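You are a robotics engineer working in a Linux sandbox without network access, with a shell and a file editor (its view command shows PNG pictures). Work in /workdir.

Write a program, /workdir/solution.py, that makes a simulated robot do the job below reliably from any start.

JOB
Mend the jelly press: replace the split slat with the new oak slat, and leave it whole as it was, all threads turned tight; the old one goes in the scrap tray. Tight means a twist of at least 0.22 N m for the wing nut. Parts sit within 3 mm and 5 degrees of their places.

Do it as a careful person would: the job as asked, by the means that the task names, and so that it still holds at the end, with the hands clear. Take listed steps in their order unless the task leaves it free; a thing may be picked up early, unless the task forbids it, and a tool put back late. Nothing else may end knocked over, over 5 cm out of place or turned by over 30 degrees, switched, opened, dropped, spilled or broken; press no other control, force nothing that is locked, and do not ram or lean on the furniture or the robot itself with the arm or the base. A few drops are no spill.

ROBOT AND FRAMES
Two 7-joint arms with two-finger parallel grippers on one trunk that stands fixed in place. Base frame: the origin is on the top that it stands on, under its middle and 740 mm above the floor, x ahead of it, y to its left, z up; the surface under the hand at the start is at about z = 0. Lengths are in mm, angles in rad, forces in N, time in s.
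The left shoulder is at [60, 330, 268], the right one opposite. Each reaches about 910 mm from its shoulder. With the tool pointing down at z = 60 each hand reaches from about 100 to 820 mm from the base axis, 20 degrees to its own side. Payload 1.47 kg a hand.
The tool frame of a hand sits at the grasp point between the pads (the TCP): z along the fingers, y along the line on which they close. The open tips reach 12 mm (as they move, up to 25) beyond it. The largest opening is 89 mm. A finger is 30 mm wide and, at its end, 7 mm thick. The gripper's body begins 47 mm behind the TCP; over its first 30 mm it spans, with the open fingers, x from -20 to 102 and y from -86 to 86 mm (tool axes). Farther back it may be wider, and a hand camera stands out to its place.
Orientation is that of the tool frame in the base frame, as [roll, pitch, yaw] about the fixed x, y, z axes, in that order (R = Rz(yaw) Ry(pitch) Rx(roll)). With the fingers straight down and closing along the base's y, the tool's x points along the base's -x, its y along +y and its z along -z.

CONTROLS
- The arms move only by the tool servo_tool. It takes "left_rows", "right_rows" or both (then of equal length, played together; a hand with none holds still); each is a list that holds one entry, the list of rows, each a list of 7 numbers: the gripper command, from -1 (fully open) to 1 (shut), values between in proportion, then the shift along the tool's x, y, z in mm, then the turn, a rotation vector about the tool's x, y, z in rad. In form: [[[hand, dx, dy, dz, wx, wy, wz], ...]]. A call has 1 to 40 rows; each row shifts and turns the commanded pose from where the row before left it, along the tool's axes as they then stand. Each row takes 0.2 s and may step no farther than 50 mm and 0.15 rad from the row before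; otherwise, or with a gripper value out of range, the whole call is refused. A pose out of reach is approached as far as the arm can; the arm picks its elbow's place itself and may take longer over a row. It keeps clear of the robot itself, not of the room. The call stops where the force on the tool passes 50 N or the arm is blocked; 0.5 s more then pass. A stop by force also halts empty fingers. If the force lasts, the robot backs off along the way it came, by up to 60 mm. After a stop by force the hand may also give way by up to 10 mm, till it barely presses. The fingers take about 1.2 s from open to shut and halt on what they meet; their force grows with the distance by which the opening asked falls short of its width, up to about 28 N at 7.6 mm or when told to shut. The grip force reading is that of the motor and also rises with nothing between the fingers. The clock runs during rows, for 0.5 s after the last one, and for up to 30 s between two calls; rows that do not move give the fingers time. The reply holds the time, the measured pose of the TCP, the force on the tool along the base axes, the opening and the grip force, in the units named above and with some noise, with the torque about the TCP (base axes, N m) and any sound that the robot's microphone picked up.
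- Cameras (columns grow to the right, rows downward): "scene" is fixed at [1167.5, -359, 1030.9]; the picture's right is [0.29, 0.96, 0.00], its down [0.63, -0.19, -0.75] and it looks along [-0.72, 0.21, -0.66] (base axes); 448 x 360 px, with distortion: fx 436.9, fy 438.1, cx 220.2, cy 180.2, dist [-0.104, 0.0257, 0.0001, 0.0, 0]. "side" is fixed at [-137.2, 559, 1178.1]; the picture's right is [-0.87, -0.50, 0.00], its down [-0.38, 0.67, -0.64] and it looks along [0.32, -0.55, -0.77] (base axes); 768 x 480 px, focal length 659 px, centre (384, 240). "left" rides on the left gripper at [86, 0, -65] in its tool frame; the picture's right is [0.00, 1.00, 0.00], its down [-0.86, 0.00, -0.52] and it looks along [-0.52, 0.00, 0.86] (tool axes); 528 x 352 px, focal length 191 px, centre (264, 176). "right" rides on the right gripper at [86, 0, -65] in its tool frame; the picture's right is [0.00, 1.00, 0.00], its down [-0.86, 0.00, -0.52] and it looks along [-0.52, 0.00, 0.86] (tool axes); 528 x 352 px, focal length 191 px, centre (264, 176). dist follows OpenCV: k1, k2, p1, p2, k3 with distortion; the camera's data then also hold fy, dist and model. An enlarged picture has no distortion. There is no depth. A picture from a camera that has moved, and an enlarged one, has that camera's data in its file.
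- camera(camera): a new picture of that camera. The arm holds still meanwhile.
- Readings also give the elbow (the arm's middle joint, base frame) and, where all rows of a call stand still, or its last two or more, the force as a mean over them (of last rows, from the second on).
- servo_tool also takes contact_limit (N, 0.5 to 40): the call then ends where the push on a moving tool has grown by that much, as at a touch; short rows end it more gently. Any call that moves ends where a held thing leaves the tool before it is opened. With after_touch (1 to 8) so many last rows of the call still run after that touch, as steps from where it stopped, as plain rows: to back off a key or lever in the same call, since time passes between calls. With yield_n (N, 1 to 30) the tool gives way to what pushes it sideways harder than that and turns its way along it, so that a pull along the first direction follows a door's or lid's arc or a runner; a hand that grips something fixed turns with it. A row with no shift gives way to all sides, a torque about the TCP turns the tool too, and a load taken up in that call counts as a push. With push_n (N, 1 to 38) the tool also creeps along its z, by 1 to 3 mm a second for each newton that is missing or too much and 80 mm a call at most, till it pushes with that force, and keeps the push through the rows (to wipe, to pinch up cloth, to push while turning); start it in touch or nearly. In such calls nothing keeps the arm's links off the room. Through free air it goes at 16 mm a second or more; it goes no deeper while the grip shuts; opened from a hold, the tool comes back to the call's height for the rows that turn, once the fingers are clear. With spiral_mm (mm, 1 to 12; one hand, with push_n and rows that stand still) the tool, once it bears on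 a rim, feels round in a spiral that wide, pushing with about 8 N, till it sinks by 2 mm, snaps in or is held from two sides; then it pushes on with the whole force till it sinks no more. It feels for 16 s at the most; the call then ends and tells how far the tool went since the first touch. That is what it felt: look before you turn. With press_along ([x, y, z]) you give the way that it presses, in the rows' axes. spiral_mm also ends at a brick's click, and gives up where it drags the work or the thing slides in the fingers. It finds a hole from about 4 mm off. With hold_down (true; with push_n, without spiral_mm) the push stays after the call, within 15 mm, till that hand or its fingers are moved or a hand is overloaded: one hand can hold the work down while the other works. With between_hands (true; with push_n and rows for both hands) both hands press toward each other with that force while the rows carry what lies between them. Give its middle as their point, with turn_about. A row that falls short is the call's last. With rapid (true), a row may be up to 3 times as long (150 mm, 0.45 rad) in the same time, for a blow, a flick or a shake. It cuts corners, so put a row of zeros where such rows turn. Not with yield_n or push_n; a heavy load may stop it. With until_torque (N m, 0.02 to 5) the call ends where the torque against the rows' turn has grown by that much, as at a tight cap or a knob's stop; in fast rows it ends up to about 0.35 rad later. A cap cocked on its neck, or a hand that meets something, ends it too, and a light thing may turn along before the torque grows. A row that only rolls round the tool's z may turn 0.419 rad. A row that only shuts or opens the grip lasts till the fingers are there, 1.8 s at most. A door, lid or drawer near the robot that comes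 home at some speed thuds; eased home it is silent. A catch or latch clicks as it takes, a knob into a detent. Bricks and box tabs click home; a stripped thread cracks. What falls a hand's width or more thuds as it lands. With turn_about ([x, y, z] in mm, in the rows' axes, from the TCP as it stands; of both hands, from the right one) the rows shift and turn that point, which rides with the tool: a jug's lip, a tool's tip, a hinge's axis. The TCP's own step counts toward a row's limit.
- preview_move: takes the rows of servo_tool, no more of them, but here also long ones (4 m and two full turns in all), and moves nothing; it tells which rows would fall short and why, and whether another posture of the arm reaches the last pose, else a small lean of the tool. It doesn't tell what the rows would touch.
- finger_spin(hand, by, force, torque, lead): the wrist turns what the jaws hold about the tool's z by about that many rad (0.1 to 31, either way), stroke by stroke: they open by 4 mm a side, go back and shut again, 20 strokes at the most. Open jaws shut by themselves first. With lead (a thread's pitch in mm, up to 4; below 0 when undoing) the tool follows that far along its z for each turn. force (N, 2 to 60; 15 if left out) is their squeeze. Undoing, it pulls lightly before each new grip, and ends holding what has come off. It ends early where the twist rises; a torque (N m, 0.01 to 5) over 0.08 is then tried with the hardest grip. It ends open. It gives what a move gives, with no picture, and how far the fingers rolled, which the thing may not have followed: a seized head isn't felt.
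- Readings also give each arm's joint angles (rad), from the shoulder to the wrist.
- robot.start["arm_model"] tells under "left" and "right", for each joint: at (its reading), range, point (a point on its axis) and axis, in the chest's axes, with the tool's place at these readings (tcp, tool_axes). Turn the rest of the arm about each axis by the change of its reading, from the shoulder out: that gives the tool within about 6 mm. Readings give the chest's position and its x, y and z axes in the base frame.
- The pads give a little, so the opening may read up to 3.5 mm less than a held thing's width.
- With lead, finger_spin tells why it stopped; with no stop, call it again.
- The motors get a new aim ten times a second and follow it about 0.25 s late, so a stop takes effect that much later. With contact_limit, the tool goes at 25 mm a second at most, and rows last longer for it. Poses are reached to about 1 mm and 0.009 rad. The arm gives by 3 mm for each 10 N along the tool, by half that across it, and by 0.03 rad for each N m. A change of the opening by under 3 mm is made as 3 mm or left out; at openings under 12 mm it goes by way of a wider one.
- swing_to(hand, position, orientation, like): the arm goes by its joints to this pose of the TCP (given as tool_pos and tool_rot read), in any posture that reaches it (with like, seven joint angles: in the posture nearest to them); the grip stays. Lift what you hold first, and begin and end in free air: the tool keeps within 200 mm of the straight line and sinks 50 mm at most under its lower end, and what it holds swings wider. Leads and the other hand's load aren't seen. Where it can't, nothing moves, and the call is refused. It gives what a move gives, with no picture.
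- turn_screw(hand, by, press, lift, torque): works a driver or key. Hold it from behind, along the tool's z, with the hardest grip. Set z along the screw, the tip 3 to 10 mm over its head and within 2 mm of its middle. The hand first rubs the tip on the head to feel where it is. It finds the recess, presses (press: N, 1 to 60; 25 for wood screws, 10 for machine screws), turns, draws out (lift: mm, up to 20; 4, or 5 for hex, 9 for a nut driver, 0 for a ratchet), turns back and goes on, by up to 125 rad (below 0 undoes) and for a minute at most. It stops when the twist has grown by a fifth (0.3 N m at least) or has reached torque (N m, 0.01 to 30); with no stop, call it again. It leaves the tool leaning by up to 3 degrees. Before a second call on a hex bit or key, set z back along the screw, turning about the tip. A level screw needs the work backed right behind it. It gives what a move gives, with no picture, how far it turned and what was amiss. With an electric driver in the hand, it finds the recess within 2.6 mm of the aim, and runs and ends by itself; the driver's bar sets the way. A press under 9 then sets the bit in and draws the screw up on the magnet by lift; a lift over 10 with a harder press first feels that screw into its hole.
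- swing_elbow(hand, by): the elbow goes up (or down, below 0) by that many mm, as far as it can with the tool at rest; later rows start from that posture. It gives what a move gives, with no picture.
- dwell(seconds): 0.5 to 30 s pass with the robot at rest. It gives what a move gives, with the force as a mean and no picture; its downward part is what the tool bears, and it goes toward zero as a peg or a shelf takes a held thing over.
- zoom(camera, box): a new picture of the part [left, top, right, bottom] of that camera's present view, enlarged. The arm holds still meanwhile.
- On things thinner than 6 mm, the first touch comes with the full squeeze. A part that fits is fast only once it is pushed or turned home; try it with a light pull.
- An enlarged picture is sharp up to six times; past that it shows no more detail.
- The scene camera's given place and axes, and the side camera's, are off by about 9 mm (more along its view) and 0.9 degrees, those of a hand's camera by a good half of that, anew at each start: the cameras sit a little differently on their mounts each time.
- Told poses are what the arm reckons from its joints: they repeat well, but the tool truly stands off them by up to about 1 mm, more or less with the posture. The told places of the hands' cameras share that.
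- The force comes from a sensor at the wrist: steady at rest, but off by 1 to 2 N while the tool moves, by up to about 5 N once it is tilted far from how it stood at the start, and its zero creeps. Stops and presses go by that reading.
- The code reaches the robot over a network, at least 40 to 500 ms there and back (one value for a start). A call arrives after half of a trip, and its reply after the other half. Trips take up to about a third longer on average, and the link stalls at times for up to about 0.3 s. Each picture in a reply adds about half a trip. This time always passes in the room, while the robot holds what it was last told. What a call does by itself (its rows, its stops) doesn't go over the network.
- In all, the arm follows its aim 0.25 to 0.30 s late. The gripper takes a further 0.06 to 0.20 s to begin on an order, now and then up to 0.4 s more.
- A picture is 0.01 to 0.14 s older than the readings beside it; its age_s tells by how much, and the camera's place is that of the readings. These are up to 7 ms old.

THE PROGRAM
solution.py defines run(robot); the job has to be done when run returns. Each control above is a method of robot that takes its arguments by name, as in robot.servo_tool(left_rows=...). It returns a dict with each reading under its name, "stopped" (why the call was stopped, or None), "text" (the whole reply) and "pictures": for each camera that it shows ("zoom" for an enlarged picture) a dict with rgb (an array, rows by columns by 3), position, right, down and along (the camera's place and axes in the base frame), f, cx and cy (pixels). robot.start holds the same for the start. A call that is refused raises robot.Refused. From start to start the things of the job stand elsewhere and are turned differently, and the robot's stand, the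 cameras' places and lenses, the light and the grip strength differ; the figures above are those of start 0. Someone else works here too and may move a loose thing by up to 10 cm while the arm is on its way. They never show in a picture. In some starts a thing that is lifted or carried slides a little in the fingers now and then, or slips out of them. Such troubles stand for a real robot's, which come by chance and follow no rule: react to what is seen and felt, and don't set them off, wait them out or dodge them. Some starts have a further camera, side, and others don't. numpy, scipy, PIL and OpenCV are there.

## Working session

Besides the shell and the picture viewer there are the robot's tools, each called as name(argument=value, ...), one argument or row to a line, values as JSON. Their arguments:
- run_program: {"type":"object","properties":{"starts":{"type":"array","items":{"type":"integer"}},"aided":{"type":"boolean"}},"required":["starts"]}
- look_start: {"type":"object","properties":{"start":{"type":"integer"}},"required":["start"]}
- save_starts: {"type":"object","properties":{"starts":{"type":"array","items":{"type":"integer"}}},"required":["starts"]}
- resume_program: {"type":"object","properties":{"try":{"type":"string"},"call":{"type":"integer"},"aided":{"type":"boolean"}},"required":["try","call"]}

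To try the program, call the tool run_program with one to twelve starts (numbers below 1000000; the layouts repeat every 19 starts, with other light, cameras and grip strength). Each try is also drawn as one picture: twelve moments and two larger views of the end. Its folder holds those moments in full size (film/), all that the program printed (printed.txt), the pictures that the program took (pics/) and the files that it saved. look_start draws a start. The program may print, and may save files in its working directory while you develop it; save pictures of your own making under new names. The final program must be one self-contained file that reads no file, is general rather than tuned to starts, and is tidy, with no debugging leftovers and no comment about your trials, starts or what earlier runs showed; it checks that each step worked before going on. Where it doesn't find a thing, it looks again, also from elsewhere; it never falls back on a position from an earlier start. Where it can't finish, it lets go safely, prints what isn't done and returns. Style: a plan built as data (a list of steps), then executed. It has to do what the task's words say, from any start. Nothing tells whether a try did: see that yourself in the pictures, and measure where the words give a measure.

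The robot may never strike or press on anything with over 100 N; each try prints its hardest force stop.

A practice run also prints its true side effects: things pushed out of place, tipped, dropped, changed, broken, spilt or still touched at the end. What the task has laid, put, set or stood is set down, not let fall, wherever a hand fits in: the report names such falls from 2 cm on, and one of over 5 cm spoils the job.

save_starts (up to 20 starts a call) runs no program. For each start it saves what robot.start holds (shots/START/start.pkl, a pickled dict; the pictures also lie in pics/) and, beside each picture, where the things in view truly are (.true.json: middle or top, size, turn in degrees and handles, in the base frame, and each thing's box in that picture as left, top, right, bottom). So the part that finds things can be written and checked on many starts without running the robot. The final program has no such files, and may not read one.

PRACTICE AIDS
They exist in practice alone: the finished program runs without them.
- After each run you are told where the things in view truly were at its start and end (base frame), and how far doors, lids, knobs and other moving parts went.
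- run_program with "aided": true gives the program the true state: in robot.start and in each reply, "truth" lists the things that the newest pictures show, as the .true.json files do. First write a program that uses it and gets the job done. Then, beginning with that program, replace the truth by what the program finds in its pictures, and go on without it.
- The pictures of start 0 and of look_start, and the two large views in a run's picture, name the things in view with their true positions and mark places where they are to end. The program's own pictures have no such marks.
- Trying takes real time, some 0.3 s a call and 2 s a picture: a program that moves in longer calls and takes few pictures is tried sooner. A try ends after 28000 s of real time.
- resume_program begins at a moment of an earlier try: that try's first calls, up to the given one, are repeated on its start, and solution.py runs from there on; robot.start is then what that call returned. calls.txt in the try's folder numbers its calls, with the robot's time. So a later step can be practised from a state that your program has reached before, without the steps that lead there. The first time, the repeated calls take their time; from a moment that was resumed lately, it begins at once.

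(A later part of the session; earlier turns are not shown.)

```bash
cd /workdir && cat src/c_parts.py src/d_vision.py
```

```text
# ---------------------------------------------------------------- the parts
# Each part's origin is the middle of its underside; its x runs along its length.

BOARD_HALF = np.array([325.0, 125.0])
BOARD_TOP = 12.0
TRAY_FLOOR = 4.0
POST_X = 87.0
THREAD_PITCH = 1.25
THREAD_LENGTH = 8.0
DOWN = np.diag([-1.0, 1.0, -1.0, 1.0])


def decagon(*profile):
    """Like lathe, with ten flat sides at the profile's radii."""
    corners = [(radius / np.cos(np.pi / 10), z) for radius, z in profile]
    return moved(turn(z=np.pi / 10), lathe(*corners, sides=10))


def base_shape():
    half = np.array([[105, -28.5], [105, 28.5], [58.5, 72], [-58.5, 72]])
    plate = np.vstack([half, -half])
    solids = [loft((plate, 0), (plate, 16)),
              lathe((66, 16), (69, 16), (69, 28), (66, 28)),
              decagon((50.5, 16), (55.4, 16), (55.4, 36), (50.5, 36)),
              decagon((0, 16), (41.6, 16), (41.6, 36), (0, 36))]
    for x in (-POST_X, POST_X):
        solids += [rod(6.9, 16, 167, 16, x), lathe((0, 167), (4, 167), (4, 192), (3.1, 193), (0, 193), x=x)]
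    return Shape(solids, [rod(11, 16, 28, 8, x) for x in (-POST_X, POST_X)])


def yoke_shape():
    handle = moved(shift(z=109) @ turn(x=np.pi / 2), rod(3.9, -40, 40, 16))
    boss = lathe((0, 66), (14, 66), (12, 77), (0, 77), sides=24)
    holes = [rod(4.6, 65.9, 66.05, 16, x) for x in (-POST_X, POST_X)]
    return Shape([block(100, 14, 54, 66), boss, rod(9, 100, 116), handle, rod(33, 0, 10, 32), *holes], [rod(6, 10, 100, 8)])


def nut_shape():
    outline = np.array([[6.4, 2.5], [18.8, 8.6], [18.8, 19.5], [17.2, 22], [10.9, 22], [6, 11.4]])
    wing = moved(turn(x=np.pi / 2), loft((outline, -2.4), (outline, 2.4)))
    hub = lathe((4.3, 0), (9, 0), (8.05, 12.2), (4.3, 12.2), sides=24)
    return Shape([hub, wing, moved(turn(z=np.pi), wing)], spacing=1.5)


def tray_shape():
    rings = [(0.2, 0.2, 0.1, 0), (57.5, 47.5, 9, 0), (59, 49, 9.5, 24.5), (57.5, 47.5, 8, 24.5),
             (56, 46, 8, TRAY_FLOOR), (0.2, 0.2, 0.1, TRAY_FLOOR)]
    return Shape([np.array([rounded(*ring) for ring in rings])], spacing=4)


def hand_shape(opening):
    """The gripper with its camera and wrist, in the tool's frame."""
    tip, pad = np.sqrt(55 ** 2 - (opening / 2 - 9) ** 2) - 30, opening / 2
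    solids = [block(29, 56, -120, -45, x=8), block(18, 30, -117, -76, x=-35), rod(52, -260, -115, 12),
              block(14, 14, -92, -69, x=92)]
    for side in (-1, 1):
        solids += [block(15.5, 4, tip - 48, tip + 0.5, y=side * (pad + 3.6)),
                   block(9, 8, tip - 56, tip - 9, y=side * (pad + 8)),
                   loft((oblong(15, 26, y=side * 36), -46), (oblong(15, 12, y=side * (pad + 16)), tip - 33))]
    return Shape([], solids)


@functools.lru_cache
def hand_points(opening):
    """The gripper's corners, and points all over it."""
    shape = hand_shape(opening)
    return np.vstack([np.unique(shape.triangles.reshape(-1, 3), axis=0), shape.skin(1200)])


def is_red(rgb):
    red, green, blue = np.moveaxis(rgb, -1, 0)
    return (red > 1.5 * green) & (red - green > 3 * (green - blue))


def is_blue(rgb):
    return rgb[..., 2] > 1.2 * rgb[..., 0]


def is_brass(rgb):
    red, green, blue = np.moveaxis(rgb, -1, 0)
    return (blue < 0.5 * green) & (red < 2.2 * green)


def is_oak(rgb):
    red, green, blue = np.moveaxis(rgb, -1, 0)
    return (red > 1.3 * blue) & (green > 1.08 * blue) & (red < 2.2 * green)


def is_grey(rgb):
    return rgb[..., 0] < 1.6 * rgb[..., 2] + 5


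# looks: in how many turns about its z it looks the same (0 for all).
# rests: the ways it may come to lie, as tilts about its x after a turn about its z, in degrees.
# grips: the usual one comes first.
Kind = namedtuple("Kind", "shape colour looks rests grips fitting", defaults=[[(0, 0)], (), None])
# The tool's pose in the part's frame, the opening to come in with, the width to expect,
# and the degrees by which the tool may lean about its closing line.
Grip = namedtuple("Grip", "pose opening width leans")
# How far it may be off in the fingers; the height over its seat to aim from; the depth and slack of the seat.
Fitting = namedtuple("Fitting", "play hover depth slack")


def from_above(height, yaw=0.0):
    return standing(0, 0, height, deg(yaw)) @ DOWN


SLAT_SHAPE = Shape([loft((oblong(11, 4), 0), (oblong(11, 4), 76), (oblong(9.2, 2.2), 80))], spacing=2)
HOOP_SHAPE = Shape([lathe((54, 0), (57, 0), (57, 17), (40, 17), (40, 12), (51, 12))], spacing=4)
COLLAR_SHAPE = Shape([lathe((36, 0), (39, 0), (39, 7), (45, 7), (45, 10), (52, 35), (49, 35), (42, 10), (36, 10))],
                     spacing=4)
RING_RESTS = [(0, 0), (12, 0), (25, 0), (40, 0)]

BOARD = Kind(Shape([block(*BOARD_HALF, 0, BOARD_TOP)], spacing=8), is_oak, 2)
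BASE = Kind(base_shape(), is_red, 2)
TRAY = Kind(tray_shape(), is_blue, 2)
HOLDER = Kind(Shape([block(22, 15.8, 0, 16)], spacing=2), is_oak, 2)
SLAT = Kind(SLAT_SHAPE, is_oak, 2, [(0, 0), (90, 0), (90, 90), (72, 0), (108, 0)],
            [Grip(from_above(87), 20, 8, (0, 20, 45, 60, 70)), Grip(from_above(80, 90), 36, 22, (0, 20, 45, 60, 70))],
            Fitting((0.5, 0.5, 5, 0.003, 0.003, 0.01), 90, 20, 0.45))
SPLIT_SLAT = SLAT._replace(colour=is_grey)
NUT = Kind(nut_shape(), is_brass, 2, [(0, 0), (95, 18), (95, -18), (107, 0)],
           [Grip(from_above(28), 32, 16.7, (0, 10, 20)),
            *(Grip(from_above(29, yaw), 50, 37.3, (0, 20, 37, 65)) for yaw in (90, 70, 110))],
           Fitting((0.05, 0.05, 5, 0.01, 0.01, 0.3), 30, 6, 1.0))
YOKE = Kind(yoke_shape(), is_red, 2, [(0, 0), (20, 90), (39, 90), (86, 0)],
            [Grip(from_above(126, 90), 46, 18, (0, 20, 45))],
            Fitting((3, 3, 5, 0.03, 0.03, 0.3), 42, 26, 1.2))
HOOP = Kind(HOOP_SHAPE, is_red, 0, RING_RESTS,
            [Grip(shift(y=-47.2) @ from_above(30), 38, 19, (0,))],
            Fitting((3, 3, 5, 0.05, 0.05, 1e-6), 32, 12, 1.5))
COLLAR = Kind(COLLAR_SHAPE, is_grey, 0, RING_RESTS,
              [Grip(shift(0, -48.5, 38.5) @ turn(x=deg(11)) @ DOWN, 26, 5.3, (0,))],
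              Fitting((3, 3, 5, 0.05, 0.05, 1e-6), 28, 7, 1.2))

# Where the parts sit, in the base's frame.
SLAT_SEATS = [turn(z=k * np.pi / 5) @ shift(0, -46, 16) for k in range(10)]
HOOP_SEAT, COLLAR_SEAT, YOKE_SEAT = shift(z=84), shift(z=94), shift(z=113)
NUT_SEATS = [shift(x, 0, 179) for x in (-POST_X, POST_X)]


# ---------------------------------------------------------------- vision

class Picture:
    """A picture, its camera's pose as told, and the things known to stand in its way."""

    def __init__(self, data, mount, blockers=()):
        self.rgb = np.asarray(data["rgb"], np.float32)
        self.told = shift(*data["position"])
        self.told[:3, :3] = Rotation.from_matrix(np.c_[data["right"], data["down"], data["along"]]).as_matrix()
        self.camera = self.told @ mount
        self.focal, self.centre = data["f"], np.array([data["cx"], data["cy"]]) - 0.5
        self.size = np.array(self.rgb.shape[1::-1])
        self.blockers = list(blockers)
        smooth = cv2.GaussianBlur(self.rgb, (0, 0), 0.8)
        self.slopes = [cv2.Sobel(smooth, -1, 1 - axis, axis, scale=1 / 8) for axis in (0, 1)]
        self.faint = max(1.2, 2.0 * float(np.median(np.linalg.norm(self.slopes[0], axis=2))))
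        self.edge_map, self.mask = functools.cache(self._edge_map), functools.cache(self._mask)

    @property
    def eye(self):
        return self.camera[:3, 3]

    def project(self, points):
        local = (points - self.eye) @ self.camera[:3, :3]
        return self.centre + self.focal * local[..., :2] / np.maximum(local[..., 2:], 1.0)

    def shows(self, pixels):
        return ((pixels >= 3) & (pixels <= self.size - 4)).all(-1)

    def scale_at(self, point):
        """Pixels for each mm across the line of sight."""
        return self.focal / max((point - self.eye) @ self.camera[:3, 2], 20.0)

    @staticmethod
    def read(image, pixels):
        return cv2.remap(image, pixels.astype(np.float32), None, cv2.INTER_LINEAR, borderMode=cv2.BORDER_REPLICATE)

    def sample(self, layers, points, offsets, layer=0):
        """What a stack of maps of this picture holds at the points, moved by each offset; 0 outside the picture."""
        if not len(points):
            return np.zeros((len(offsets), 0))
        axes, (width, height) = self.camera[:3, :3], self.size
        x, y, z = np.float32((points - self.eye) @ axes).T[:, None] + np.float32(offsets @ axes).T[..., None]
        scale = np.float32(self.focal) / np.maximum(z, 1)
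        columns, rows = x * scale + np.float32(self.centre[0]), y * scale + np.float32(self.centre[1])
        columns[(rows < 0) | (rows > height - 1)] = -2
        return cv2.remap(layers.reshape(-1, width), columns, rows + np.float32(layer * height), cv2.INTER_NEAREST)

    def outline(self, shape, pose, others=(), most=2000):
        """Indices of the shape's edge points that this picture should show, thinned out to most."""
        points = moved(pose, shape.points)
        index = np.flatnonzero(shape.facing(moved(inverse(pose), self.eye)) & self.shows(self.project(points)))
        index = index[np.linspace(0, len(index) - 1, min(len(index), most)).astype(int)]
        return index[in_sight(points[index], self.eye, [*self.blockers, *others, (shape, pose)])]

    def surface(self, shape, pose, others=(), count=300):
        """Points on the shape's surface that this picture should show."""
        points = moved(pose, shape.skin(count))
        points = points[self.shows(self.project(points))]
        return points[in_sight(points, self.eye, [*self.blockers, *others, (shape, pose)])]

    def colours(self, points):
        columns, rows = np.round(self.project(points)).astype(int).T
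        return self.rgb[rows, columns]

    def _mask(self, colour):
        return np.float32(colour(self.rgb))

    def trace(self, shape, pose, index):
        """Those edge points in space and in the picture, and the edges' normals in the picture."""
        points = moved(pose, shape.points[index])
        pixels = self.project(points)
        along = unit(self.project(moved(pose, shape.points[index] + 0.1 * shape.along[index])) - pixels)
        return points, pixels, along[:, ::-1] * [-1, 1]

    def edges_near(self, pixels, normals, reach):
        """Offset along each normal to the likeliest edge within reach, and its weight (0 for none)."""
        steps = np.arange(-np.ceil(reach) - 1, np.ceil(reach) + 1.1, 0.5)
        places = pixels[:, None] + normals[:, None] * steps[:, None]
        dx, dy = (self.read(slope, places) for slope in self.slopes)
        nx, ny = normals[:, 0, None, None], normals[:, 1, None, None]
        across = np.linalg.norm(dx * nx + dy * ny, axis=2)
        lengthwise = np.linalg.norm(dy * nx - dx * ny, axis=2)
        before, here, after = across[:, :-2], across[:, 1:-1], across[:, 2:]
        peak = (here >= before) & (here > after) & (here > self.faint) & (here > 2 * lengthwise[:, 1:-1])
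        offset = steps[1:-1] + 0.25 * (after - before) / np.maximum(2 * here - before - after, 1e-6)
        weight = np.where(peak & (np.abs(offset) <= reach), here / (here + 3 * self.faint), 0)
        best = np.argmax(weight * np.exp(-2 * (np.clip(offset / reach, -1, 1)) ** 2), 1)
        rows = np.arange(len(pixels))
        return np.where(weight[rows, best] > 0, offset[rows, best], 0), weight[rows, best]

    def _edge_map(self, slack):
        """For eight directions, how much more edge runs that way within slack pixels than other ways."""
        dx, dy = self.slopes
        xx, yy, xy = (np.sum(a * b, 2) for a, b in ((dx, dx), (dy, dy), (dx, dy)))
        power, direction = xx + yy, np.arctan2(2 * xy, xx - yy)
        strength = power / (power + (2.5 * self.faint) ** 2)
        disc = cv2.getStructuringElement(cv2.MORPH_ELLIPSE, (2 * slack + 1,) * 2)
        maps = [cv2.dilate(strength * np.maximum(np.cos(direction - k * np.pi / 4), 0) ** 2, disc) for k in range(8)]
        maps = np.float32([cv2.GaussianBlur(layer, (0, 0), 0.4 + 0.4 * slack) for layer in maps])
        return maps - 0.8 * maps.mean(0)


# Of count edge points that should show, share were seen; of those that run the worst-seen way, weakest were.
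Fit = namedtuple("Fit", "pose share weakest count")
# A play tells how far a thing may be off: along x, y, z and about them.
ON_LEVEL = (20, 20, 1e-3, 1e-5, 1e-5, 0.3)
NEARLY_LEVEL = (20, 20, 0.7, 0.003, 0.003, 0.3)
LYING = (20, 20, 2, 0.05, 0.05, 0.3)
IN_SEAT = (1, 1, 1, 0.02, 0.02, 0.3)
FREE = (20, 20, 20, 0.3, 0.3, 0.3)
MOUNT_PLAY = (5, 5, 5, 0.01, 0.01, 0.01)


def edge_equations(picture, shape, pose, index, reach):
    """Edge offsets in mm, their weights, and their slopes by the thing's pose and by the camera's."""
    points, pixels, normals = picture.trace(shape, pose, index)
    scale = picture.scale_at(points.mean(0))
    reach = max(reach * scale, 1.5)
    offset, weight = picture.edges_near(pixels, normals, reach)
    local = moved(inverse(picture.camera), points)
    slope = np.c_[normals, -np.sum(normals * local[:, :2], 1) / local[:, 2]] * picture.focal / local[:, 2:] / scale
    in_space = slope @ picture.camera[:3, :3].T
    by_pose = np.c_[in_space, np.cross(points - pose[:3, 3], in_space)]
    by_camera = -np.c_[slope, np.cross(local, slope)]
    noise = max(0.2, 0.5 / scale) * np.sqrt(max(1, len(index) / 100))
    return offset / scale, weight / (1 + (3 * offset / reach) ** 2) / noise ** 2, by_pose, by_camera


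def adjust(pictures, things, plays, reaches, others=(), calibrate=False):
    """Move the (shape, pose) things, each within its play, till their edges lie on the pictures' edges.

    With calibrate the camera's mount is adjusted as well. Returns the poses and the mount.
    """
    poses = [pose for _, pose in things]
    mount = inverse(pictures[0].told) @ pictures[0].camera
    stiffness = 1 / np.concatenate([*plays, MOUNT_PLAY if calibrate else [1e-9] * 6]) ** 2
    total = np.zeros(len(stiffness))
    for stage, reach in enumerate(reaches):
        if stage % 2 == 0:
            placed = [(shape, pose) for (shape, _), pose in zip(things, poses)]
            seen = [(picture, k, picture.outline(*placed[k], [*placed[:k], *placed[k + 1:], *others]))
                    for picture in pictures for k in range(len(things))]
        for _ in range(3):
            normal, gradient = np.diag(stiffness), -stiffness * total
            for picture, k, index in seen:
                if len(index):
                    offset, weight, *slopes = edge_equations(picture, things[k][0], poses[k], index, reach)
                    slopes, columns = np.hstack(slopes), np.r_[6 * k:6 * k + 6, -6:0]
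                    normal[np.ix_(columns, columns)] += (slopes.T * weight) @ slopes
                    gradient[columns] += slopes.T @ (weight * offset)
            step = np.linalg.solve(normal, gradient)
            total += step
            for k, change in enumerate(step[:-6].reshape(-1, 6)):
                origin = poses[k][:3, 3]
                poses[k] = shift(*(origin + change[:3])) @ turn(*change[3:]) @ shift(*-origin) @ poses[k]
            if calibrate:
                mount = mount @ shift(*step[-6:-3]) @ turn(*step[-3:])
                for picture in pictures:
                    picture.camera = picture.told @ mount
    return poses, mount


def rarity(normals):
    """A matrix that weighs edges by how few others run their way."""
    return np.linalg.inv(normals.T @ normals + np.eye(2))


def judge(pictures, shape, pose, others=()):
    """How well the shape's visible edge points lie on edges in the pictures."""
    hits = weakest = count = 0
    for picture in pictures:
        index = picture.outline(shape, pose, others)
        if len(index):
            points, pixels, normals = picture.trace(shape, pose, index)
            reach = max(0.4 * picture.scale_at(points.mean(0)), 1.0)
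            seen = normals[picture.edges_near(pixels, normals, reach)[1] > 0]
            hits += len(seen)
            weakest += len(index) * np.linalg.eigvals(rarity(normals) @ seen.T @ seen).real.min()
            count += len(index)
    return Fit(pose, hits / (count + 10), weakest / (count + 10), count)


def refine(pictures, shape, pose, play, others=(), reaches=(2.5, 1.5, 0.8, 0.5)):
    return judge(pictures, shape, adjust(pictures, [(shape, pose)], [play], reaches, others)[0][0], others)


def colour_share(pictures, shape, pose, colour, others=(), offsets=np.zeros((1, 3)), count=300):
    """For each of the offsets, the share of the shape's visible surface that would have that colour."""
    matches = np.hstack([picture.sample(picture.mask(colour), picture.surface(shape, pose, others, count), offsets)
                         for picture in pictures])
    return matches.sum(1) / max(matches.shape[1], 1)


def scan(pictures, shape, poses, places, step, colour=None):
    """(score, pose) for each of the poses shifted to the best of the places, judged by edges within half a step."""
    found = []
    for pose in poses:
        offsets = places[colour_share(pictures, shape, pose, colour, (), places, 80) > 0.2] if colour else places
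        if not len(offsets):
            continue
        score, count = np.zeros(len(offsets)), 0
        for picture in pictures:
            index = picture.outline(shape, pose, most=250)
            if len(index):
                points, _, normals = picture.trace(shape, pose, index)
                way = np.round(np.arctan2(normals[:, 1], normals[:, 0]) * 8 / np.pi).astype(int) % 8
                edges = picture.edge_map(round(0.4 * step * picture.scale_at(pose[:3, 3])))
                weights = np.sum(normals @ rarity(normals) * normals, 1) * len(index) / 2
                score += picture.sample(edges, points, offsets, way) @ weights
                count += len(index)
        found.append((score.max() / (count + 20), shift(*offsets[np.argmax(score)]) @ pose))
    return found


def distinct(found, shape, step, most):
    """The best of the (score, pose) finds, without those that nearly repeat a better one."""
    kept, edges = [], cKDTree(shape.points)
    for score, pose in sorted(found, key=lambda find: -find[0]):
        if len(kept) < most and all(edges.query(moved(inverse(other) @ pose, shape.points[::5]))[0].mean() > 0.6 * step
                                    for _, other in kept):
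            kept.append((score, pose))
    return kept


def best_fit(pictures, shape, found, play, step, others=(), colour=None, tries=6):
    """Refine the likeliest of the (score, pose) finds and return the best fit that has the right colour."""
    fits = [Fit(np.eye(4), 0.0, 0.0, 0)]
    for _, pose in distinct(found, shape, step, tries):
        fit = refine(pictures, shape, pose, play, others, (step, 0.6 * step, 1.5, 1.0, 0.6, 0.5))
        if colour is None or colour_share(pictures, shape, fit.pose, colour, others)[0] > 0.3:
            fits.append(fit)
    return max(fits, key=lambda fit: fit.share + fit.weakest)


def grid(half, step):
    """Level offsets that cover an oblong with these half sides."""
    lines = [np.arange(-np.ceil(side / step - 0.5), np.ceil(side / step - 0.5) + 1) * step
             for side in np.broadcast_to(half, 2)]
    return np.array([(x, y, 0.0) for x in lines[0] for y in lines[1]])


def turns(points, step, sweep):
    """Turns about the vertical over the sweep, so close that none of the points moves much over a step."""
    radius = np.linalg.norm(points[:, :2], axis=1).max()
    count = 2 * int(sweep * radius / (2.6 * step)) + 1
    return [turn(z=sweep * (k - count // 2) / count) for k in range(count)]
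```

```bash
cd /workdir && cat src/e_arm.py src/f_scene.py
```

```text
# ---------------------------------------------------------------- the arm

SHOULDERS = {"left": np.array([60.0, 330.0]), "right": np.array([60.0, -330.0])}
FULL_OPENING = 89.0
WRIST_LIMIT = 2.9


def pointing(position, yaw):
    """A tool pose with the fingers down; at yaw 0 the camera is on the robot's side."""
    return standing(*position, yaw) @ DOWN


def split_yaw(tool):
    """A tool's orientation as a yaw and the lean that is left."""
    upright = tool @ DOWN
    yaw = np.arctan2(upright[1, 0] - upright[0, 1], upright[0, 0] + upright[1, 1])
    return yaw, rotvec(turn(z=-yaw) @ upright)


class Hand:
    """One arm: its commanded pose (aim), its readings and its moves."""

    def __init__(self, robot, side):
        self.robot, self.side, self.shoulder = robot, side, SHOULDERS[side]
        self.reply = robot.start
        self.aim = self.pose
        self.opening = FULL_OPENING
        self.least_width = None

    def reading(self, name):
        return np.array(self.reply[f"{self.side}_{name}"], float)

    @property
    def pose(self):
        pose = shift(*self.reading("tool_pos"))
        pose[:3, :3] = Rotation.from_euler("xyz", self.reading("tool_rot")).as_matrix()
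        return pose

    @property
    def width(self):
        return float(self.reading("grip_width"))

    @property
    def wrist(self):
        return self.reading("joint angles")[6]

    def bearing(self, tool):
        x, y = tool[:2, 3] - self.shoulder
        return np.arctan2(y, x)

    def distance(self, tool):
        return np.linalg.norm(tool[:2, 3] - self.shoulder)

    def wrist_angle(self, tool):
        """About where the last joint stands when the tool, pointing down, has this pose."""
        return wrap(self.bearing(tool) - split_yaw(tool)[0] - np.pi)

    def reaches(self, tool, nearest=150, farthest=690):
        return nearest < self.distance(tool) < farthest and abs(self.wrist_angle(tool)) < WRIST_LIMIT

    def vantage(self, point, height, wrist):
        """A tool pose over the point, or as near to that as the arm gets with ease, with the last joint at wrist."""
        offset = np.array([np.clip(point[0], 220 + 0.3 * max(point[1], 0), 430), point[1]]) - self.shoulder
        distance = np.clip(np.linalg.norm(offset), 230, np.sqrt(665 ** 2 - (height - 40) ** 2))
        over = shift(*(self.shoulder + unit(offset) * distance), height)
        return pointing(over[:3, 3], self.bearing(over) - wrist - np.pi)

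    def can_follow(self, poses):
        """Whether the arm could go from where it is through these poses."""
        rows = self.rows(self.aim, poses[::-(len(poses) // 40 + 1)][::-1])
        return "short" not in self.robot.preview_move(**{f"{self.side}_rows": [rows]})["text"]

    def line(self, start, goal, step=42.0, swing=0.14):
        """Poses along the straight way, but round the shoulder, turning the way that the wrist allows."""
        (yaw, lean), (last_yaw, last_lean) = split_yaw(start), split_yaw(goal)
        wrist, spin = self.wrist_angle(start), wrap(last_yaw - yaw)
        if start is self.aim:
            wrist = self.wrist + wrap(wrist - self.wrist)
        wrist += self.bearing(goal) - self.bearing(start) - spin
        if abs(wrist) > np.pi and abs(spin) > 0.02:
            spin += 2 * np.pi * np.sign(wrist)
        way, bend = goal[:3, 3] - start[:3, 3], last_lean - lean

        def between(t):
            pose = standing(*(start[:3, 3] + way * t), yaw + spin * t) @ turn(*(lean + bend * t)) @ DOWN
            shortfall = min(self.distance(start), self.distance(goal), 260) - self.distance(pose)
            return shift(*max(shortfall, 0) * unit(pose[:2, 3] - self.shoulder)) @ pose

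        speed = 20 * np.linalg.norm(np.diff([between(t)[:3, 3] for t in np.linspace(0, 1, 21)], axis=0), axis=1).max()
        count = int(np.ceil(max(speed / step - 1e-6, (abs(spin) + np.linalg.norm(bend)) / swing, 1)))
        return [between(t) for t in np.arange(1, count + 1) / count]

    def rows(self, start, poses):
        steps = [inverse(a) @ b for a, b in zip([start, *poses], poses)]
        return [[1 - 2 * self.opening / FULL_OPENING, *step[:3, 3].tolist(), *rotvec(step).tolist()] for step in steps]

    def play(self, poses, **options):
        """Send the tool through the poses. Tells whether it was stopped on the way."""
        for first in range(0, len(poses), 40):
            part = poses[first:first + 40]
            self.reply = self.robot.servo_tool(**{f"{self.side}_rows": [self.rows(self.aim, part)]}, **options)
            miss = inverse(part[-1]) @ self.pose
            stopped = bool(self.reply["stopped"]) or np.linalg.norm(np.r_[miss[:3, 3] / 8, rotvec(miss) / 0.06]) > 1
            self.aim = self.pose if stopped else part[-1]
            if self.least_width and self.width < self.least_width:
                self.least_width = None
                raise Dropped("it slipped out of the fingers")
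            if stopped:
                return True
        return False

    def follow(self, poses):
        """A move through free air."""
        if self.play(poses):
            raise Trouble("the arm was held up on its way")

    def move(self, goal, step=42.0):
        self.follow(self.line(self.aim, goal, step))

    def settle(self, goal, within=0.8):
        """Move to goal, and correct where the tool stays farther off than that."""
        self.move(goal)
        for _ in range(3):
            if np.linalg.norm((goal - self.pose)[:3, 3]) < within:
                break
            self.trim(0.6)
            self.move(goal)

    def trim(self, share):
        """Take a share of the tool's present error into account in the moves that follow."""
        error = inverse(self.aim) @ self.pose
        self.aim = self.aim @ shift(*(share * error[:3, 3])) @ turn(*(share * rotvec(error)))

    def feel(self, goal, limit, step=4.0):
        """Move toward goal till the push grows by limit. Tells whether it touched something."""
        return self.play(self.line(self.aim, goal, step), contact_limit=limit)

    def rolled(self, angle, rise=0.0, swing=0.4):
        """Poses that turn the tool about its own axis, anticlockwise from above, rising as they turn."""
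        count = int(abs(angle) / swing) + 1
        return [self.aim @ shift(z=-rise * t) @ turn(z=-angle * t) for t in np.arange(1, count + 1) / count]

    def roll(self, angle, rise=0.0, swing=0.4, **options):
        return self.play(self.rolled(angle, rise, swing), **options)

    def grip(self, opening):
        self.least_width = None
        if opening != self.opening:
            self.opening = opening
            self.play([self.aim])

    @property
    def twist(self):
        """The torque about the vertical."""
        return self.reading("ft_torque")[2]


# ---------------------------------------------------------------- what is where

class Thing:
    """A thing of the job. It stands free or rides on a carrier: the press base or the hand."""

    def __init__(self, name, kind):
        self.name, self.kind = name, kind
        self.carrier = self.local = None
        self.grip, self.askew = kind.grips[0] if kind.grips else None, False

    @property
    def pose(self):
        return self.local if self.carrier is None else self.carrier.pose @ self.local

    @property
    def points(self):
        return moved(self.pose, self.kind.shape.points)

    @property
    def middle(self):
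        return moved(self.pose, self.kind.shape.middle)

    @property
    def range(self):
        """(shape, pose) of the room that the thing may take up if somebody has moved it."""
        radius = np.linalg.norm((self.points - self.middle)[:, :2], axis=1).max()
        return Shape([], [rod(radius + 100, 0, self.points[:, 2].max())]), shift(*self.middle[:2])

    def put(self, pose, carrier=None):
        self.carrier = carrier
        self.local = pose if carrier is None else inverse(carrier.pose) @ pose

    def update(self, pose):
        """Take over a measured pose, turned as nearly as before as the thing's looks allow."""
        if self.local is not None:
            pose = min((pose @ way for way in self.likenesses()), key=lambda p: angle_between(self.pose, p))
        self.put(pose, self.carrier)

    def likenesses(self):
        """The turns about its own z that leave it looking the same."""
        count = self.kind.looks or 24
        return [turn(z=wrap(2 * np.pi * k / count)) for k in range(count)]


class Scene:
    def __init__(self):
        self.board, self.base = Thing("board", BOARD), Thing("press", BASE)
        self.tray, self.holder = Thing("scrap tray", TRAY), Thing("slat holder", HOLDER)
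        self.yoke, self.collar, self.hoop = Thing("yoke", YOKE), Thing("collar", COLLAR), Thing("hoop", HOOP)
        self.nuts = [Thing("first wing nut", NUT), Thing("second wing nut", NUT)]
        self.slats = [Thing("slat", SLAT) for _ in SLAT_SEATS]
        self.new_slat, self.split_slat = Thing("new slat", SLAT), Thing("split slat", SPLIT_SLAT)
        self.seats = dict(zip([self.yoke, self.collar, self.hoop, *self.nuts, *self.slats],
                              [YOKE_SEAT, COLLAR_SEAT, HOOP_SEAT, *NUT_SEATS, *SLAT_SEATS]))
        for thing, seat in self.seats.items():
            thing.carrier, thing.local = self.base, seat
        self.things = [self.base, self.tray, self.holder, self.new_slat, self.split_slat, *self.seats]

    @property
    def loose(self):
        """The things that stand by themselves, apart from the press."""
        return [thing for thing in self.things[1:] if thing.carrier is None and thing.local is not None]

    def body(self, thing):
        """The thing's shape together with all that rides on it."""
        riders = [(rider.kind.shape, rider.local) for rider in self.things if rider.carrier is thing]
        return Shape.joined([(thing.kind.shape, np.eye(4)), *riders])

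    def apart_from(self, *things):
        """(shape, pose) of all other things whose place is known."""
        return [(other.kind.shape, other.pose) for other in self.things
                if other not in things and other.carrier not in things and other.local is not None
                and (other.carrier is not self.base or self.base.local is not None)]

    def beyond_board(self, points):
        """How far the points lie outside the board's edge; below 0 on the board."""
        return (np.abs(moved(inverse(self.board.pose), points)[..., :2]) - BOARD_HALF).max(-1)

    def ground(self, points):
        return np.where(self.beyond_board(points) < 0, BOARD_TOP, 0.0)

    def grounded(self, pose):
        """The upright pose on the ground under this one."""
        return standing(*pose[:2, 3], self.ground(pose[:3, 3]), yaw_of(pose))

    def seat_of(self, thing):
        return self.base.pose @ self.seats[thing]

    def settle(self, thing, pose):
        """Take over the pose in which a thing was found, and with it whether it is seated, scrapped or loose."""
        thing.update(pose)
        carrier = None
        if thing in self.seats and span(pose, self.seat_of(thing)) < 3 and tilt_of(pose) < 0.1:
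            carrier = self.base
        if thing is self.split_slat and np.all(np.abs(moved(inverse(self.tray.pose), thing.middle)) < (54, 44, 26)):
            carrier = self.tray
        thing.put(thing.pose, carrier)


class Relief:
    """The height of whatever stands on the table, widened by a margin."""

    CELL, CORNER, CELLS = 2.0, np.array([-150.0, -850.0]), (500, 800)

    def __init__(self, scene, solids, margin):
        heights = np.zeros(self.CELLS, np.float32)
        robot = [(Shape([], [rod(85, 0, 330, 12)]), shift(*place)) for place in (*SHOULDERS.values(), (0, 0))]
        triangles = np.concatenate([moved(pose, shape.triangles)
                                    for shape, pose in [(BOARD.shape, scene.board.pose), *robot, *solids]])
        triangles = triangles[np.cross(triangles[:, 1] - triangles[:, 0], triangles[:, 2] - triangles[:, 0])[:, 2] > 0]
        tops = triangles[..., 2].max(1)
        corners = np.round((triangles[..., :2] - self.CORNER) / self.CELL)[..., ::-1].astype(np.int32)
        for k in np.argsort(tops):
            cv2.fillConvexPoly(heights, corners[k], float(tops[k]))
        # The instruction stand and the furniture rise behind the board.
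        behind = self.CORNER[0] + self.CELL * np.arange(self.CELLS[0]) - scene.board.points[:, 0].max() - 15
        heights = np.maximum(heights, np.clip(1.8 * behind, 0, 260).astype(np.float32)[:, None])
        width = 2 * int(margin / self.CELL) + 1
        self.heights = cv2.dilate(heights, cv2.getStructuringElement(cv2.MORPH_ELLIPSE, (width, width)))

    def under(self, points):
        cells = np.clip(np.round((points[..., :2] - self.CORNER) / self.CELL), 0, np.array(self.CELLS) - 1).astype(int)
        return self.heights[cells[..., 0], cells[..., 1]]

    def admits(self, points, ground):
        """Whether all the points are over bare ground or well above what stands there."""
        return np.all(self.under(points) <= np.maximum(points[:, 2] - 10, ground + 1))

    def headroom(self, points):
        """The least height of the points above what stands under them."""
        return (points[..., 2] - self.under(points)).min(-1)


class Eyes:
    """The hand's camera."""

    def __init__(self, robot, hand):
        self.robot, self.hand = robot, hand
        self.mount = np.eye(4)
        self.view = Picture(robot.start["pictures"][hand.side], self.mount)
        self.bracket = inverse(hand.pose) @ self.view.told

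    def picture(self, points=None, margin=10.0):
        """The whole view, or the part of it that shows the points, enlarged."""
        if points is None:
            data = self.robot.camera(camera=self.hand.side)["pictures"][self.hand.side]
        else:
            view = self.view
            view.camera = self.hand.pose @ self.bracket @ self.mount
            pixels = np.clip(view.project(points), 0, view.size)
            low, high = pixels.min(0), pixels.max(0)
            share = (high - low + 2 * margin * view.scale_at(points.mean(0))) / view.size
            half = view.size / 2 * np.clip(share.max(), 1 / 6, 0.99)
            centre = np.clip((low + high) / 2, half, view.size - half)
            box = [int(round(side)) for side in (*(centre - half), *(centre + half))]
            data = self.robot.zoom(camera=self.hand.side, box=box)["pictures"]["zoom"]
        return Picture(data, self.mount, [(hand_shape(self.hand.width), self.hand.pose)])
```

```bash
cd /workdir && sed -n 1,370p src/g_job.py
```

```text
# ---------------------------------------------------------------- the job

GOOD_FIT = 0.45
TRIES = 6
TIGHT = 0.42
PAD = 16.0
STROKE_OPENING = 46.0


class Job:
    def __init__(self, robot):
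        self.robot = robot
        self.hand, self.idle_hand = Hand(robot, "right"), Hand(robot, "left")
        self.eyes = Eyes(robot, self.hand)
        self.scene = Scene()

    @property
    def held(self):
        return next((thing for thing in self.scene.things if thing.carrier is self.hand), None)

    # ------------------------------------------------------------ getting about

    def relief(self, margin, *without):
        return Relief(self.scene, self.scene.apart_from(self.hand, *without), margin)

    def route(self, goal):
        """Poses along a low way to a safe height over goal, above the press and wherever loose things may have got to."""
        scene, hand = self.scene, self.hand
        relief = Relief(scene, scene.apart_from(hand) + [thing.range for thing in scene.loose], 14)
        points = hand_points(round(hand.width))
        if self.held:
            points = np.vstack([points, moved(self.held.local, self.held.kind.shape.skin())])
        way = [hand.aim, *hand.line(hand.aim, goal, 10, 0.045)]
        needed = np.array([pose[2, 3] + max(0, 20 - relief.headroom(moved(pose, points))) for pose in way])
        apart = np.abs(np.arange(len(way))[:, None] - np.arange(len(way)))
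        levels = (needed - 10 * np.maximum(apart - 3, 0)).max(1)
        way = [raised(pose, level - pose[2, 3]) for pose, level in zip(way, levels)]
        end = raised(goal, needed[-1] - goal[2, 3])
        return [*hand.line(hand.aim, way[0]), *way[3:-1:3], way[-1], *hand.line(way[-1], end)]

    def cross(self, goal):
        self.hand.follow(self.route(goal))

    def travel(self, goal):
        """Go to goal from above, feeling the last part of the way down."""
        hand = self.hand
        if span(hand.aim, goal) > 8 or angle_between(hand.aim, goal) > 0.1:
            self.cross(goal)
        if hand.aim[2, 3] <= goal[2, 3] + 1:
            hand.move(goal)
        elif hand.feel(goal, 8, 5.0):
            raise Trouble("something stood in the way")

    def can_travel(self, *poses):
        way = self.route(poses[0])
        for pose in poses:
            way += self.hand.line(way[-1], pose)
        return self.hand.can_follow(way)

    def can_come_in(self, tool):
        return self.can_travel(tool @ shift(z=-60), tool)

    def lower(self, goal, limit=3.0, step=1.0):
        """Feel toward goal till something bears the hand twice at the same height. Tells whether it does."""
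        for _ in range(4):
            height = self.hand.pose[2, 3]
            if not self.hand.feel(goal, limit, step):
                return False
            if height - self.hand.pose[2, 3] < 1.0:
                break
        return True

    def withdraw(self):
        hand = self.hand
        hand.play(hand.line(hand.aim, raised(hand.aim, max(0, 330 - hand.aim[2, 3]))))

    # ------------------------------------------------------------ finding things

    def look_at(self, points, wrist, height=300):
        """A picture of the points from above."""
        self.cross(self.hand.vantage(points.mean(0), height, wrist))
        return self.eyes.picture(points, 20)

    def fit_near(self, thing, pictures, play, reach=12.0):
        """Fit the thing, with what rides on it, near where it is thought to be."""
        shape, others, kind = self.scene.body(thing), self.scene.apart_from(thing), thing.kind
        play = play if kind.looks else (*play[:5], 1e-6)
        fit = best_fit(pictures, shape, [(0, thing.pose)], play, 2.0, others, kind.colour)
        if fit.share < 0.62:
            step, pivot = max(reach / 6, 1.0), shift(*thing.middle)
            ways = turns(moved(inverse(pivot) @ thing.pose, shape.points), step, 1.0 if kind.looks else 0)
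            found = scan(pictures, shape, [pivot @ way @ inverse(pivot) @ thing.pose for way in ways],
                         grid(reach, step), step)
            fit = max(fit, best_fit(pictures, shape, found, play, step, others, kind.colour, 3), key=lambda f: f.share)
        return fit

    def spot(self, thing, pictures):
        """Update the thing's pose if the pictures show it about where it was. Tells whether they do."""
        grounded = self.scene.grounded(thing.pose)
        if thing in self.scene.loose and tilt_of(thing.pose) < 0.05 and abs(grounded[2, 3] - thing.pose[2, 3]) < 2.5:
            thing.put(grounded)
        fit = self.fit_near(thing, pictures, NEARLY_LEVEL if tilt_of(thing.pose) < 0.05 else LYING)
        if fit.share >= GOOD_FIT:
            thing.update(fit.pose)
        return fit.share >= GOOD_FIT

    def candidates(self, thing, shape, pictures, places, step, tilt=0, spin=0):
        """(score, pose) for the shape resting that way on the ground within 70 mm of the places."""
        scene, found, rest = self.scene, [], shape.resting(tilt, spin)
        ways = turns(moved(rest, shape.points), step, 2 * np.pi if tilt else np.pi * bool(thing.kind.looks))
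        twins = [other.middle[:2] for other in scene.things if other is not thing and other.local is not None
                 and other.kind.shape is thing.kind.shape]
        for place in places:
            origin = np.r_[place[:2], scene.ground(place)]
            spots = origin + grid(70, step)
            spots[:, 2] = scene.ground(spots)
            for twin in twins:
                spots = spots[np.linalg.norm(spots[:, :2] - twin, axis=1) > 18]
            poses = [shift(*origin) @ way @ rest for way in ways]
            found += scan(pictures, shape, poses, spots - origin, step, thing.kind.colour)
        return found

    def search(self, thing, pictures, places, step, shape=None):
        """The best fit of the thing standing upright near the places."""
        shape = shape or self.scene.body(thing)
        found = self.candidates(thing, shape, pictures, places, step)
        return best_fit(pictures, shape, found, ON_LEVEL, step, self.scene.apart_from(thing), thing.kind.colour)

    def search_fallen(self, thing, pictures, places):
        """The best fit of a part that may lie any way near the places, or may have come down on its seat."""
        scene, kind, others = self.scene, thing.kind, self.scene.apart_from(thing)
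        step = 2.5 if kind is NUT else 3.5
        groups = [self.candidates(thing, kind.shape, pictures, places, step, *rest) for rest in kind.rests]
        if thing in scene.seats:
            offsets = np.vstack([grid(24, step) + height * UP for height in np.arange(0, 40, 4)])
            spins = turns(kind.shape.points, step, np.pi if kind is NUT else 0.3 * bool(kind.looks))
            poses = [scene.seat_of(thing) @ shift(*kind.shape.middle) @ turn(*tilt) @ spin @ shift(*-kind.shape.middle)
                     for tilt in grid(0.3, 0.15) for spin in spins]
            groups.append(scan(pictures, kind.shape, poses, offsets, step, kind.colour))
        found = [find for group in groups for find in distinct(group, kind.shape, step, 5)]
        fit = best_fit(pictures, kind.shape, found, FREE, step, others, kind.colour, 25)
        upright = refine(pictures, kind.shape, scene.grounded(fit.pose), NEARLY_LEVEL, others, (4, 2.5, 1.5, 0.8, 0.5))
        return upright if tilt_of(fit.pose) < 0.15 and upright.share > 0.8 * fit.share > 0 else fit

    def sightings(self, thing, everywhere):
        """Fits of the thing where it was, then round about, then all over the table."""
        scene, last = self.scene, thing.middle
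        yield self.fit_near(thing, [self.look_at(thing.points, 0.0)], NEARLY_LEVEL)
        areas = sorted(moved(scene.board.pose, grid(BOARD_HALF + 50, 250)), key=lambda area: np.linalg.norm(area - last))
        for round_, area in enumerate([last, last, *areas * everywhere]):
            places, corners = (np.c_[area[:2] + oblong(half, half), np.full(4, BOARD_TOP)] for half in (60, 120))
            pictures = [self.look_at(corners, wrist) for wrist in ((-1.6, 1.5) if round_ % 2 else (0.0, -2.6))]
            if thing.kind.grips:
                yield self.search_fallen(thing, pictures, places)
            else:
                yield self.search(thing, pictures, places, 3 if thing is scene.holder else 6)

    def find(self, thing, everywhere=True):
        """Look for the thing, and tell whether it was found."""
        scene = self.scene
        for fit in self.sightings(thing, everywhere):
            if fit.share > GOOD_FIT and fit.weakest > (0.25 if thing is scene.split_slat else 0.37) and fit.count > 80:
                scene.settle(thing, fit.pose)
                return True
        return False

    def require(self, thing):
        if not self.find(thing):
            raise Lost(f"the {thing.name} was not found")

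    def review(self, thing):
        """After a mishap, back off and see anew where everything is."""
        scene = self.scene
        if not self.held:
            self.hand.grip(thing.grip.opening)
        self.withdraw()
        if thing.carrier is None:
            self.require(thing)
        self.require(scene.base)
        if thing.carrier is scene.base:
            self.require(thing)
        for other in scene.loose:
            if other is not thing:
                self.find(other, everywhere=False)

    def overview(self, round_):
        """Two pictures that cover the table, taken from other places in each round."""
        pictures = []
        for place in ([(300, 80), (300, -260)], [(380, -120), (300, 200)], [(240, -60), (380, -380)])[round_]:
            self.withdraw()
            self.hand.move(self.hand.vantage(place, 430, (-2.4, 2.4, 0.0)[round_]))
            pictures.append(self.eyes.picture())
        return pictures

    def survey(self):
        """Find the board and the press, and calibrate the camera on the press."""
        scene = self.scene
        self.idle_hand.move(pointing((260, 520, 450), 0))
        self.hand.grip(FULL_OPENING)
        for round_ in range(3):
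            pictures = self.overview(round_)
            ways = [standing(320, -30, 0, -np.pi / 2) @ way for way in turns(BOARD.shape.points, 12, np.pi / 2)]
            found = scan(pictures, BOARD.shape, ways, grid((150, 220), 12), 12)
            board = best_fit(pictures, BOARD.shape, found, ON_LEVEL, 12)
            scene.board.put(board.pose)
            press = self.search(scene.base, pictures, moved(board.pose, grid(BOARD_HALF - 20, 130)), 10)
            if min(board.share, press.share) > 0.25:
                scene.base.put(standing(*press.pose[:3, 3], wrap(yaw_of(press.pose) + np.pi / 2, np.pi) - np.pi / 2))
                if self.calibrate(pictures):
                    scene.board.put(refine(pictures, BOARD.shape, board.pose, ON_LEVEL, scene.apart_from(),
                                           (16, 10, 6, 3, 2, 1)).pose)
                    return
            scene.base.put(None)
        raise Trouble("the press was not found")

    def calibrate(self, overview):
        """Find the camera's true mount from views of the press all round. Tells whether they agree."""
        base = self.scene.base
        press, pictures, fits = self.scene.body(base), [], []
        for wrist in (-2.35, -0.8, 0.8, 2.35):
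            picture = self.look_at(moved(base.pose, press.points), wrist, 320)
            found = scan([picture], press, [base.pose @ way for way in turns(press.points, 3, 0.25)], grid(30, 3), 3)
            pictures.append(picture)
            fits.append(best_fit([picture], press, found, (20, 20, 8, 1e-5, 1e-5, 0.3), 3, tries=2).pose)
        # Each view puts the press off by the camera's shift, as that camera is turned.
        slopes = np.vstack([*(np.c_[np.eye(3), -picture.camera[:3, :3]] for picture in pictures), [0, 0, 1, 0, 0, 0]])
        solution = np.linalg.lstsq(slopes, np.r_[np.ravel([pose[:3, 3] for pose in fits]), BOARD_TOP], rcond=None)[0]
        for picture in pictures + overview:
            picture.camera = picture.told @ self.eyes.mount @ shift(*solution[3:])
        guess = standing(*solution[:3], np.median([yaw_of(pose) for pose in fits]))
        (pose,), mount = adjust(pictures + overview, [(press, guess)], [(20, 20, 1e-3, 0.005, 0.005, 0.3)],
                                (3, 2, 1.5, 1, 0.7, 0.5), calibrate=True)
        agree = min(judge([picture], press, pose).share for picture in pictures) > GOOD_FIT
        if agree:
            self.eyes.mount = mount
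            base.put(pose)
        return agree

    def find_tray(self):
        scene = self.scene
        for round_ in (1, 0, 2):
            fit = self.search(scene.tray, self.overview(round_), moved(scene.board.pose, grid(BOARD_HALF + 110, 130)), 8)
            if fit.share > GOOD_FIT:
                return scene.tray.put(fit.pose)
        raise Trouble("the scrap tray was not found")

    def find_new_slat(self):
        """The new slat stands in a holder somewhere on the board."""
        scene = self.scene
        both = Shape.joined([(SLAT_SHAPE, np.eye(4)), (HOLDER.shape, np.eye(4))])
        for wrist, along in itertools.product((2.2, -1.9, 0.8, -0.6), (170, -170)):
            places = moved(scene.board.pose, grid((130, 70), 130) + [along, 0, 0])
            picture = self.look_at(np.concatenate([places + offset for offset in grid(50, 50)]), wrist, 330)
            fit = self.search(scene.new_slat, [picture], places, 3, both)
            if fit.share > 0.52 and fit.count > 100:
                scene.new_slat.put(fit.pose)
                return scene.holder.put(fit.pose)
        raise Trouble("the new slat was not found")

    def find_split_slat(self):
        """The split slat is the grey one among the oak ones."""
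        scene = self.scene
        for wrist in (-2.0, 1.0, -0.5, 2.5):
            picture = self.look_at(np.concatenate([slat.points for slat in scene.slats]), wrist, 290)
            if not self.spot(scene.base, [picture]):
                self.require(scene.base)
                continue
            colours = [picture.colours(picture.surface(SLAT_SHAPE, slat.pose, scene.apart_from(slat)))
                       for slat in scene.slats]
            warmth = [np.median((rgb[:, 0] + 5) / (rgb[:, 2] + 5)) if len(rgb) else np.inf for rgb in colours]
            greyest, second = np.argsort(warmth)[:2]
            if warmth[greyest] < 0.85 * warmth[second]:
                slat = scene.slats.pop(greyest)
                scene.things.remove(slat)
                scene.seats[scene.new_slat] = scene.seats[scene.split_slat] = scene.seats.pop(slat)
                return scene.split_slat.put(slat.pose, scene.base)
        raise Trouble("no slat looked split")

    # ------------------------------------------------------------ taking things

    def best_way(self, thing, pose, grasp):
        """The least turn that leaves the thing, at pose in the press, looking the same and gives the hand room."""
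        relief, points = self.relief(4, thing), hand_points(thing.grip.opening)

        def cost(way):
            tool = pose @ way @ grasp
            return (np.linalg.norm(rotvec(way)) + 50 * (not self.hand.reaches(tool))
                    + max(0, 280 - self.idle_hand.distance(tool @ shift(z=-300))) / 20
                    + max(0, -relief.headroom(moved(tool, points[points[:, 2] < -30]))))

        ways = sorted(thing.likenesses(), key=cost)
        return next((way for way in ways[:12] if self.can_come_in(pose @ way @ grasp)), ways[0])

    def grips_for(self, thing):
        """(grip, askew) for a loose thing as it lies: the plainest and roomiest first."""
        relief, floor, options = self.relief(3, thing), thing.points[:, 2].min(), []
        for grip, way in itertools.product(thing.kind.grips, thing.likenesses()):
            fingers = hand_points(grip.width)
            for lean in {sign * lean for lean in grip.leans for sign in (-1, 1)}:
                # The hand has to stay above the ground now, and also when it stands the thing up.
                grasp = way @ grip.pose @ shift(z=PAD) @ turn(y=deg(lean)) @ shift(z=-PAD)
                rise = max(0, 1 - moved(grasp, fingers)[:, 2].min())
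                tool = thing.pose @ raised(grasp, rise)
                lift = max(0, floor + 1 - moved(tool, fingers)[:, 2].min())
                tool, tilt = raised(tool, lift), tilt_of(tool @ DOWN)
                if rise < 9 and lift < 18 and tilt < deg(62):
                    askew, grasp = grip is not thing.kind.grips[0] or lean != 0 or lift > 3, inverse(thing.pose) @ tool
                    room = min(relief.headroom(moved(tool @ shift(z=-back), hand_points(grip.opening)))
                               for back in (0, 25, 50))
                    cost = (3 * askew + tilt + 2 * abs(deg(lean)) + 4 * askew * abs(tool[2, 1]) + max(0, -1 - room)
                            + 0.3 * angle_between(grasp, thing.grip.pose) + 20 * (not self.hand.reaches(tool)))
                    options.append((cost, grip._replace(pose=grasp), askew))
        return [option[1:] for option in sorted(options, key=lambda option: option[0])]

    def choose_grip(self, thing):
        if thing.carrier is self.scene.base:
            usual = thing.kind.grips[0] if thing.askew else thing.grip
            thing.grip = usual._replace(pose=self.best_way(thing, thing.pose, usual.pose) @ usual.pose)
            thing.askew = False
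            return
        for grip, askew in self.grips_for(thing)[:12]:
            if self.can_come_in(thing.pose @ grip.pose):
                thing.grip, thing.askew = grip, askew
                return
        raise Trouble(f"the hand cannot get at the {thing.name}")

    def standoff(self, thing, height):
        """The pose on the way in to the chosen grip from which the tool is so high over the thing."""
        tool = thing.pose @ thing.grip.pose
        return tool @ shift(z=-max(thing.points[:, 2].max() + height - tool[2, 3], height / 2))

    def locate(self, thing):
        """Bring the open hand over the thing and see exactly how it stands."""
        for _ in range(3):
            self.choose_grip(thing)
            self.hand.grip(thing.grip.opening)
            self.travel(self.standoff(thing, 50))
            expected = thing.pose
            if not self.spot(thing, [self.eyes.picture(thing.points)]):
                break
            if span(expected, thing.pose) < 4 and angle_between(expected, thing.pose) < 0.5:
                return
        raise Trouble(f"the {thing.name} was not where it had been")

    def close_in(self, thing, tool):
        """From its standoff, bring the open fingers round the thing."""
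        clear = tool @ shift(z=(inverse(tool) @ self.standoff(thing, 30))[2, 3])
        self.hand.settle(clear)
        if self.hand.feel(tool, 5, 3.0) and np.linalg.norm((tool - self.hand.pose)[:3, 3]) > 2.5:
            self.hand.move(clear)
            raise Trouble(f"the fingers met something beside the {thing.name}")

    def squeeze(self, thing):
        hand, opening = self.hand, self.hand.opening
        hand.grip(0)
        if abs(hand.width - thing.grip.width) > 2.5:
            hand.grip(opening)
            raise Trouble(f"the fingers missed the {thing.name}")

    def hold(self, thing):
        """The thing rides with the hand from now on; the pads have centred it between them."""
        thing.put(thing.pose, self.hand)
        thing.local = shift(y=-moved(thing.local @ thing.grip.pose, PAD * UP)[1]) @ thing.local
        self.hand.least_width = 2.0

    def take(self, thing):
        carrier = thing.carrier
        self.locate(thing)
        self.close_in(thing, thing.pose @ thing.grip.pose)
        self.squeeze(thing)
```

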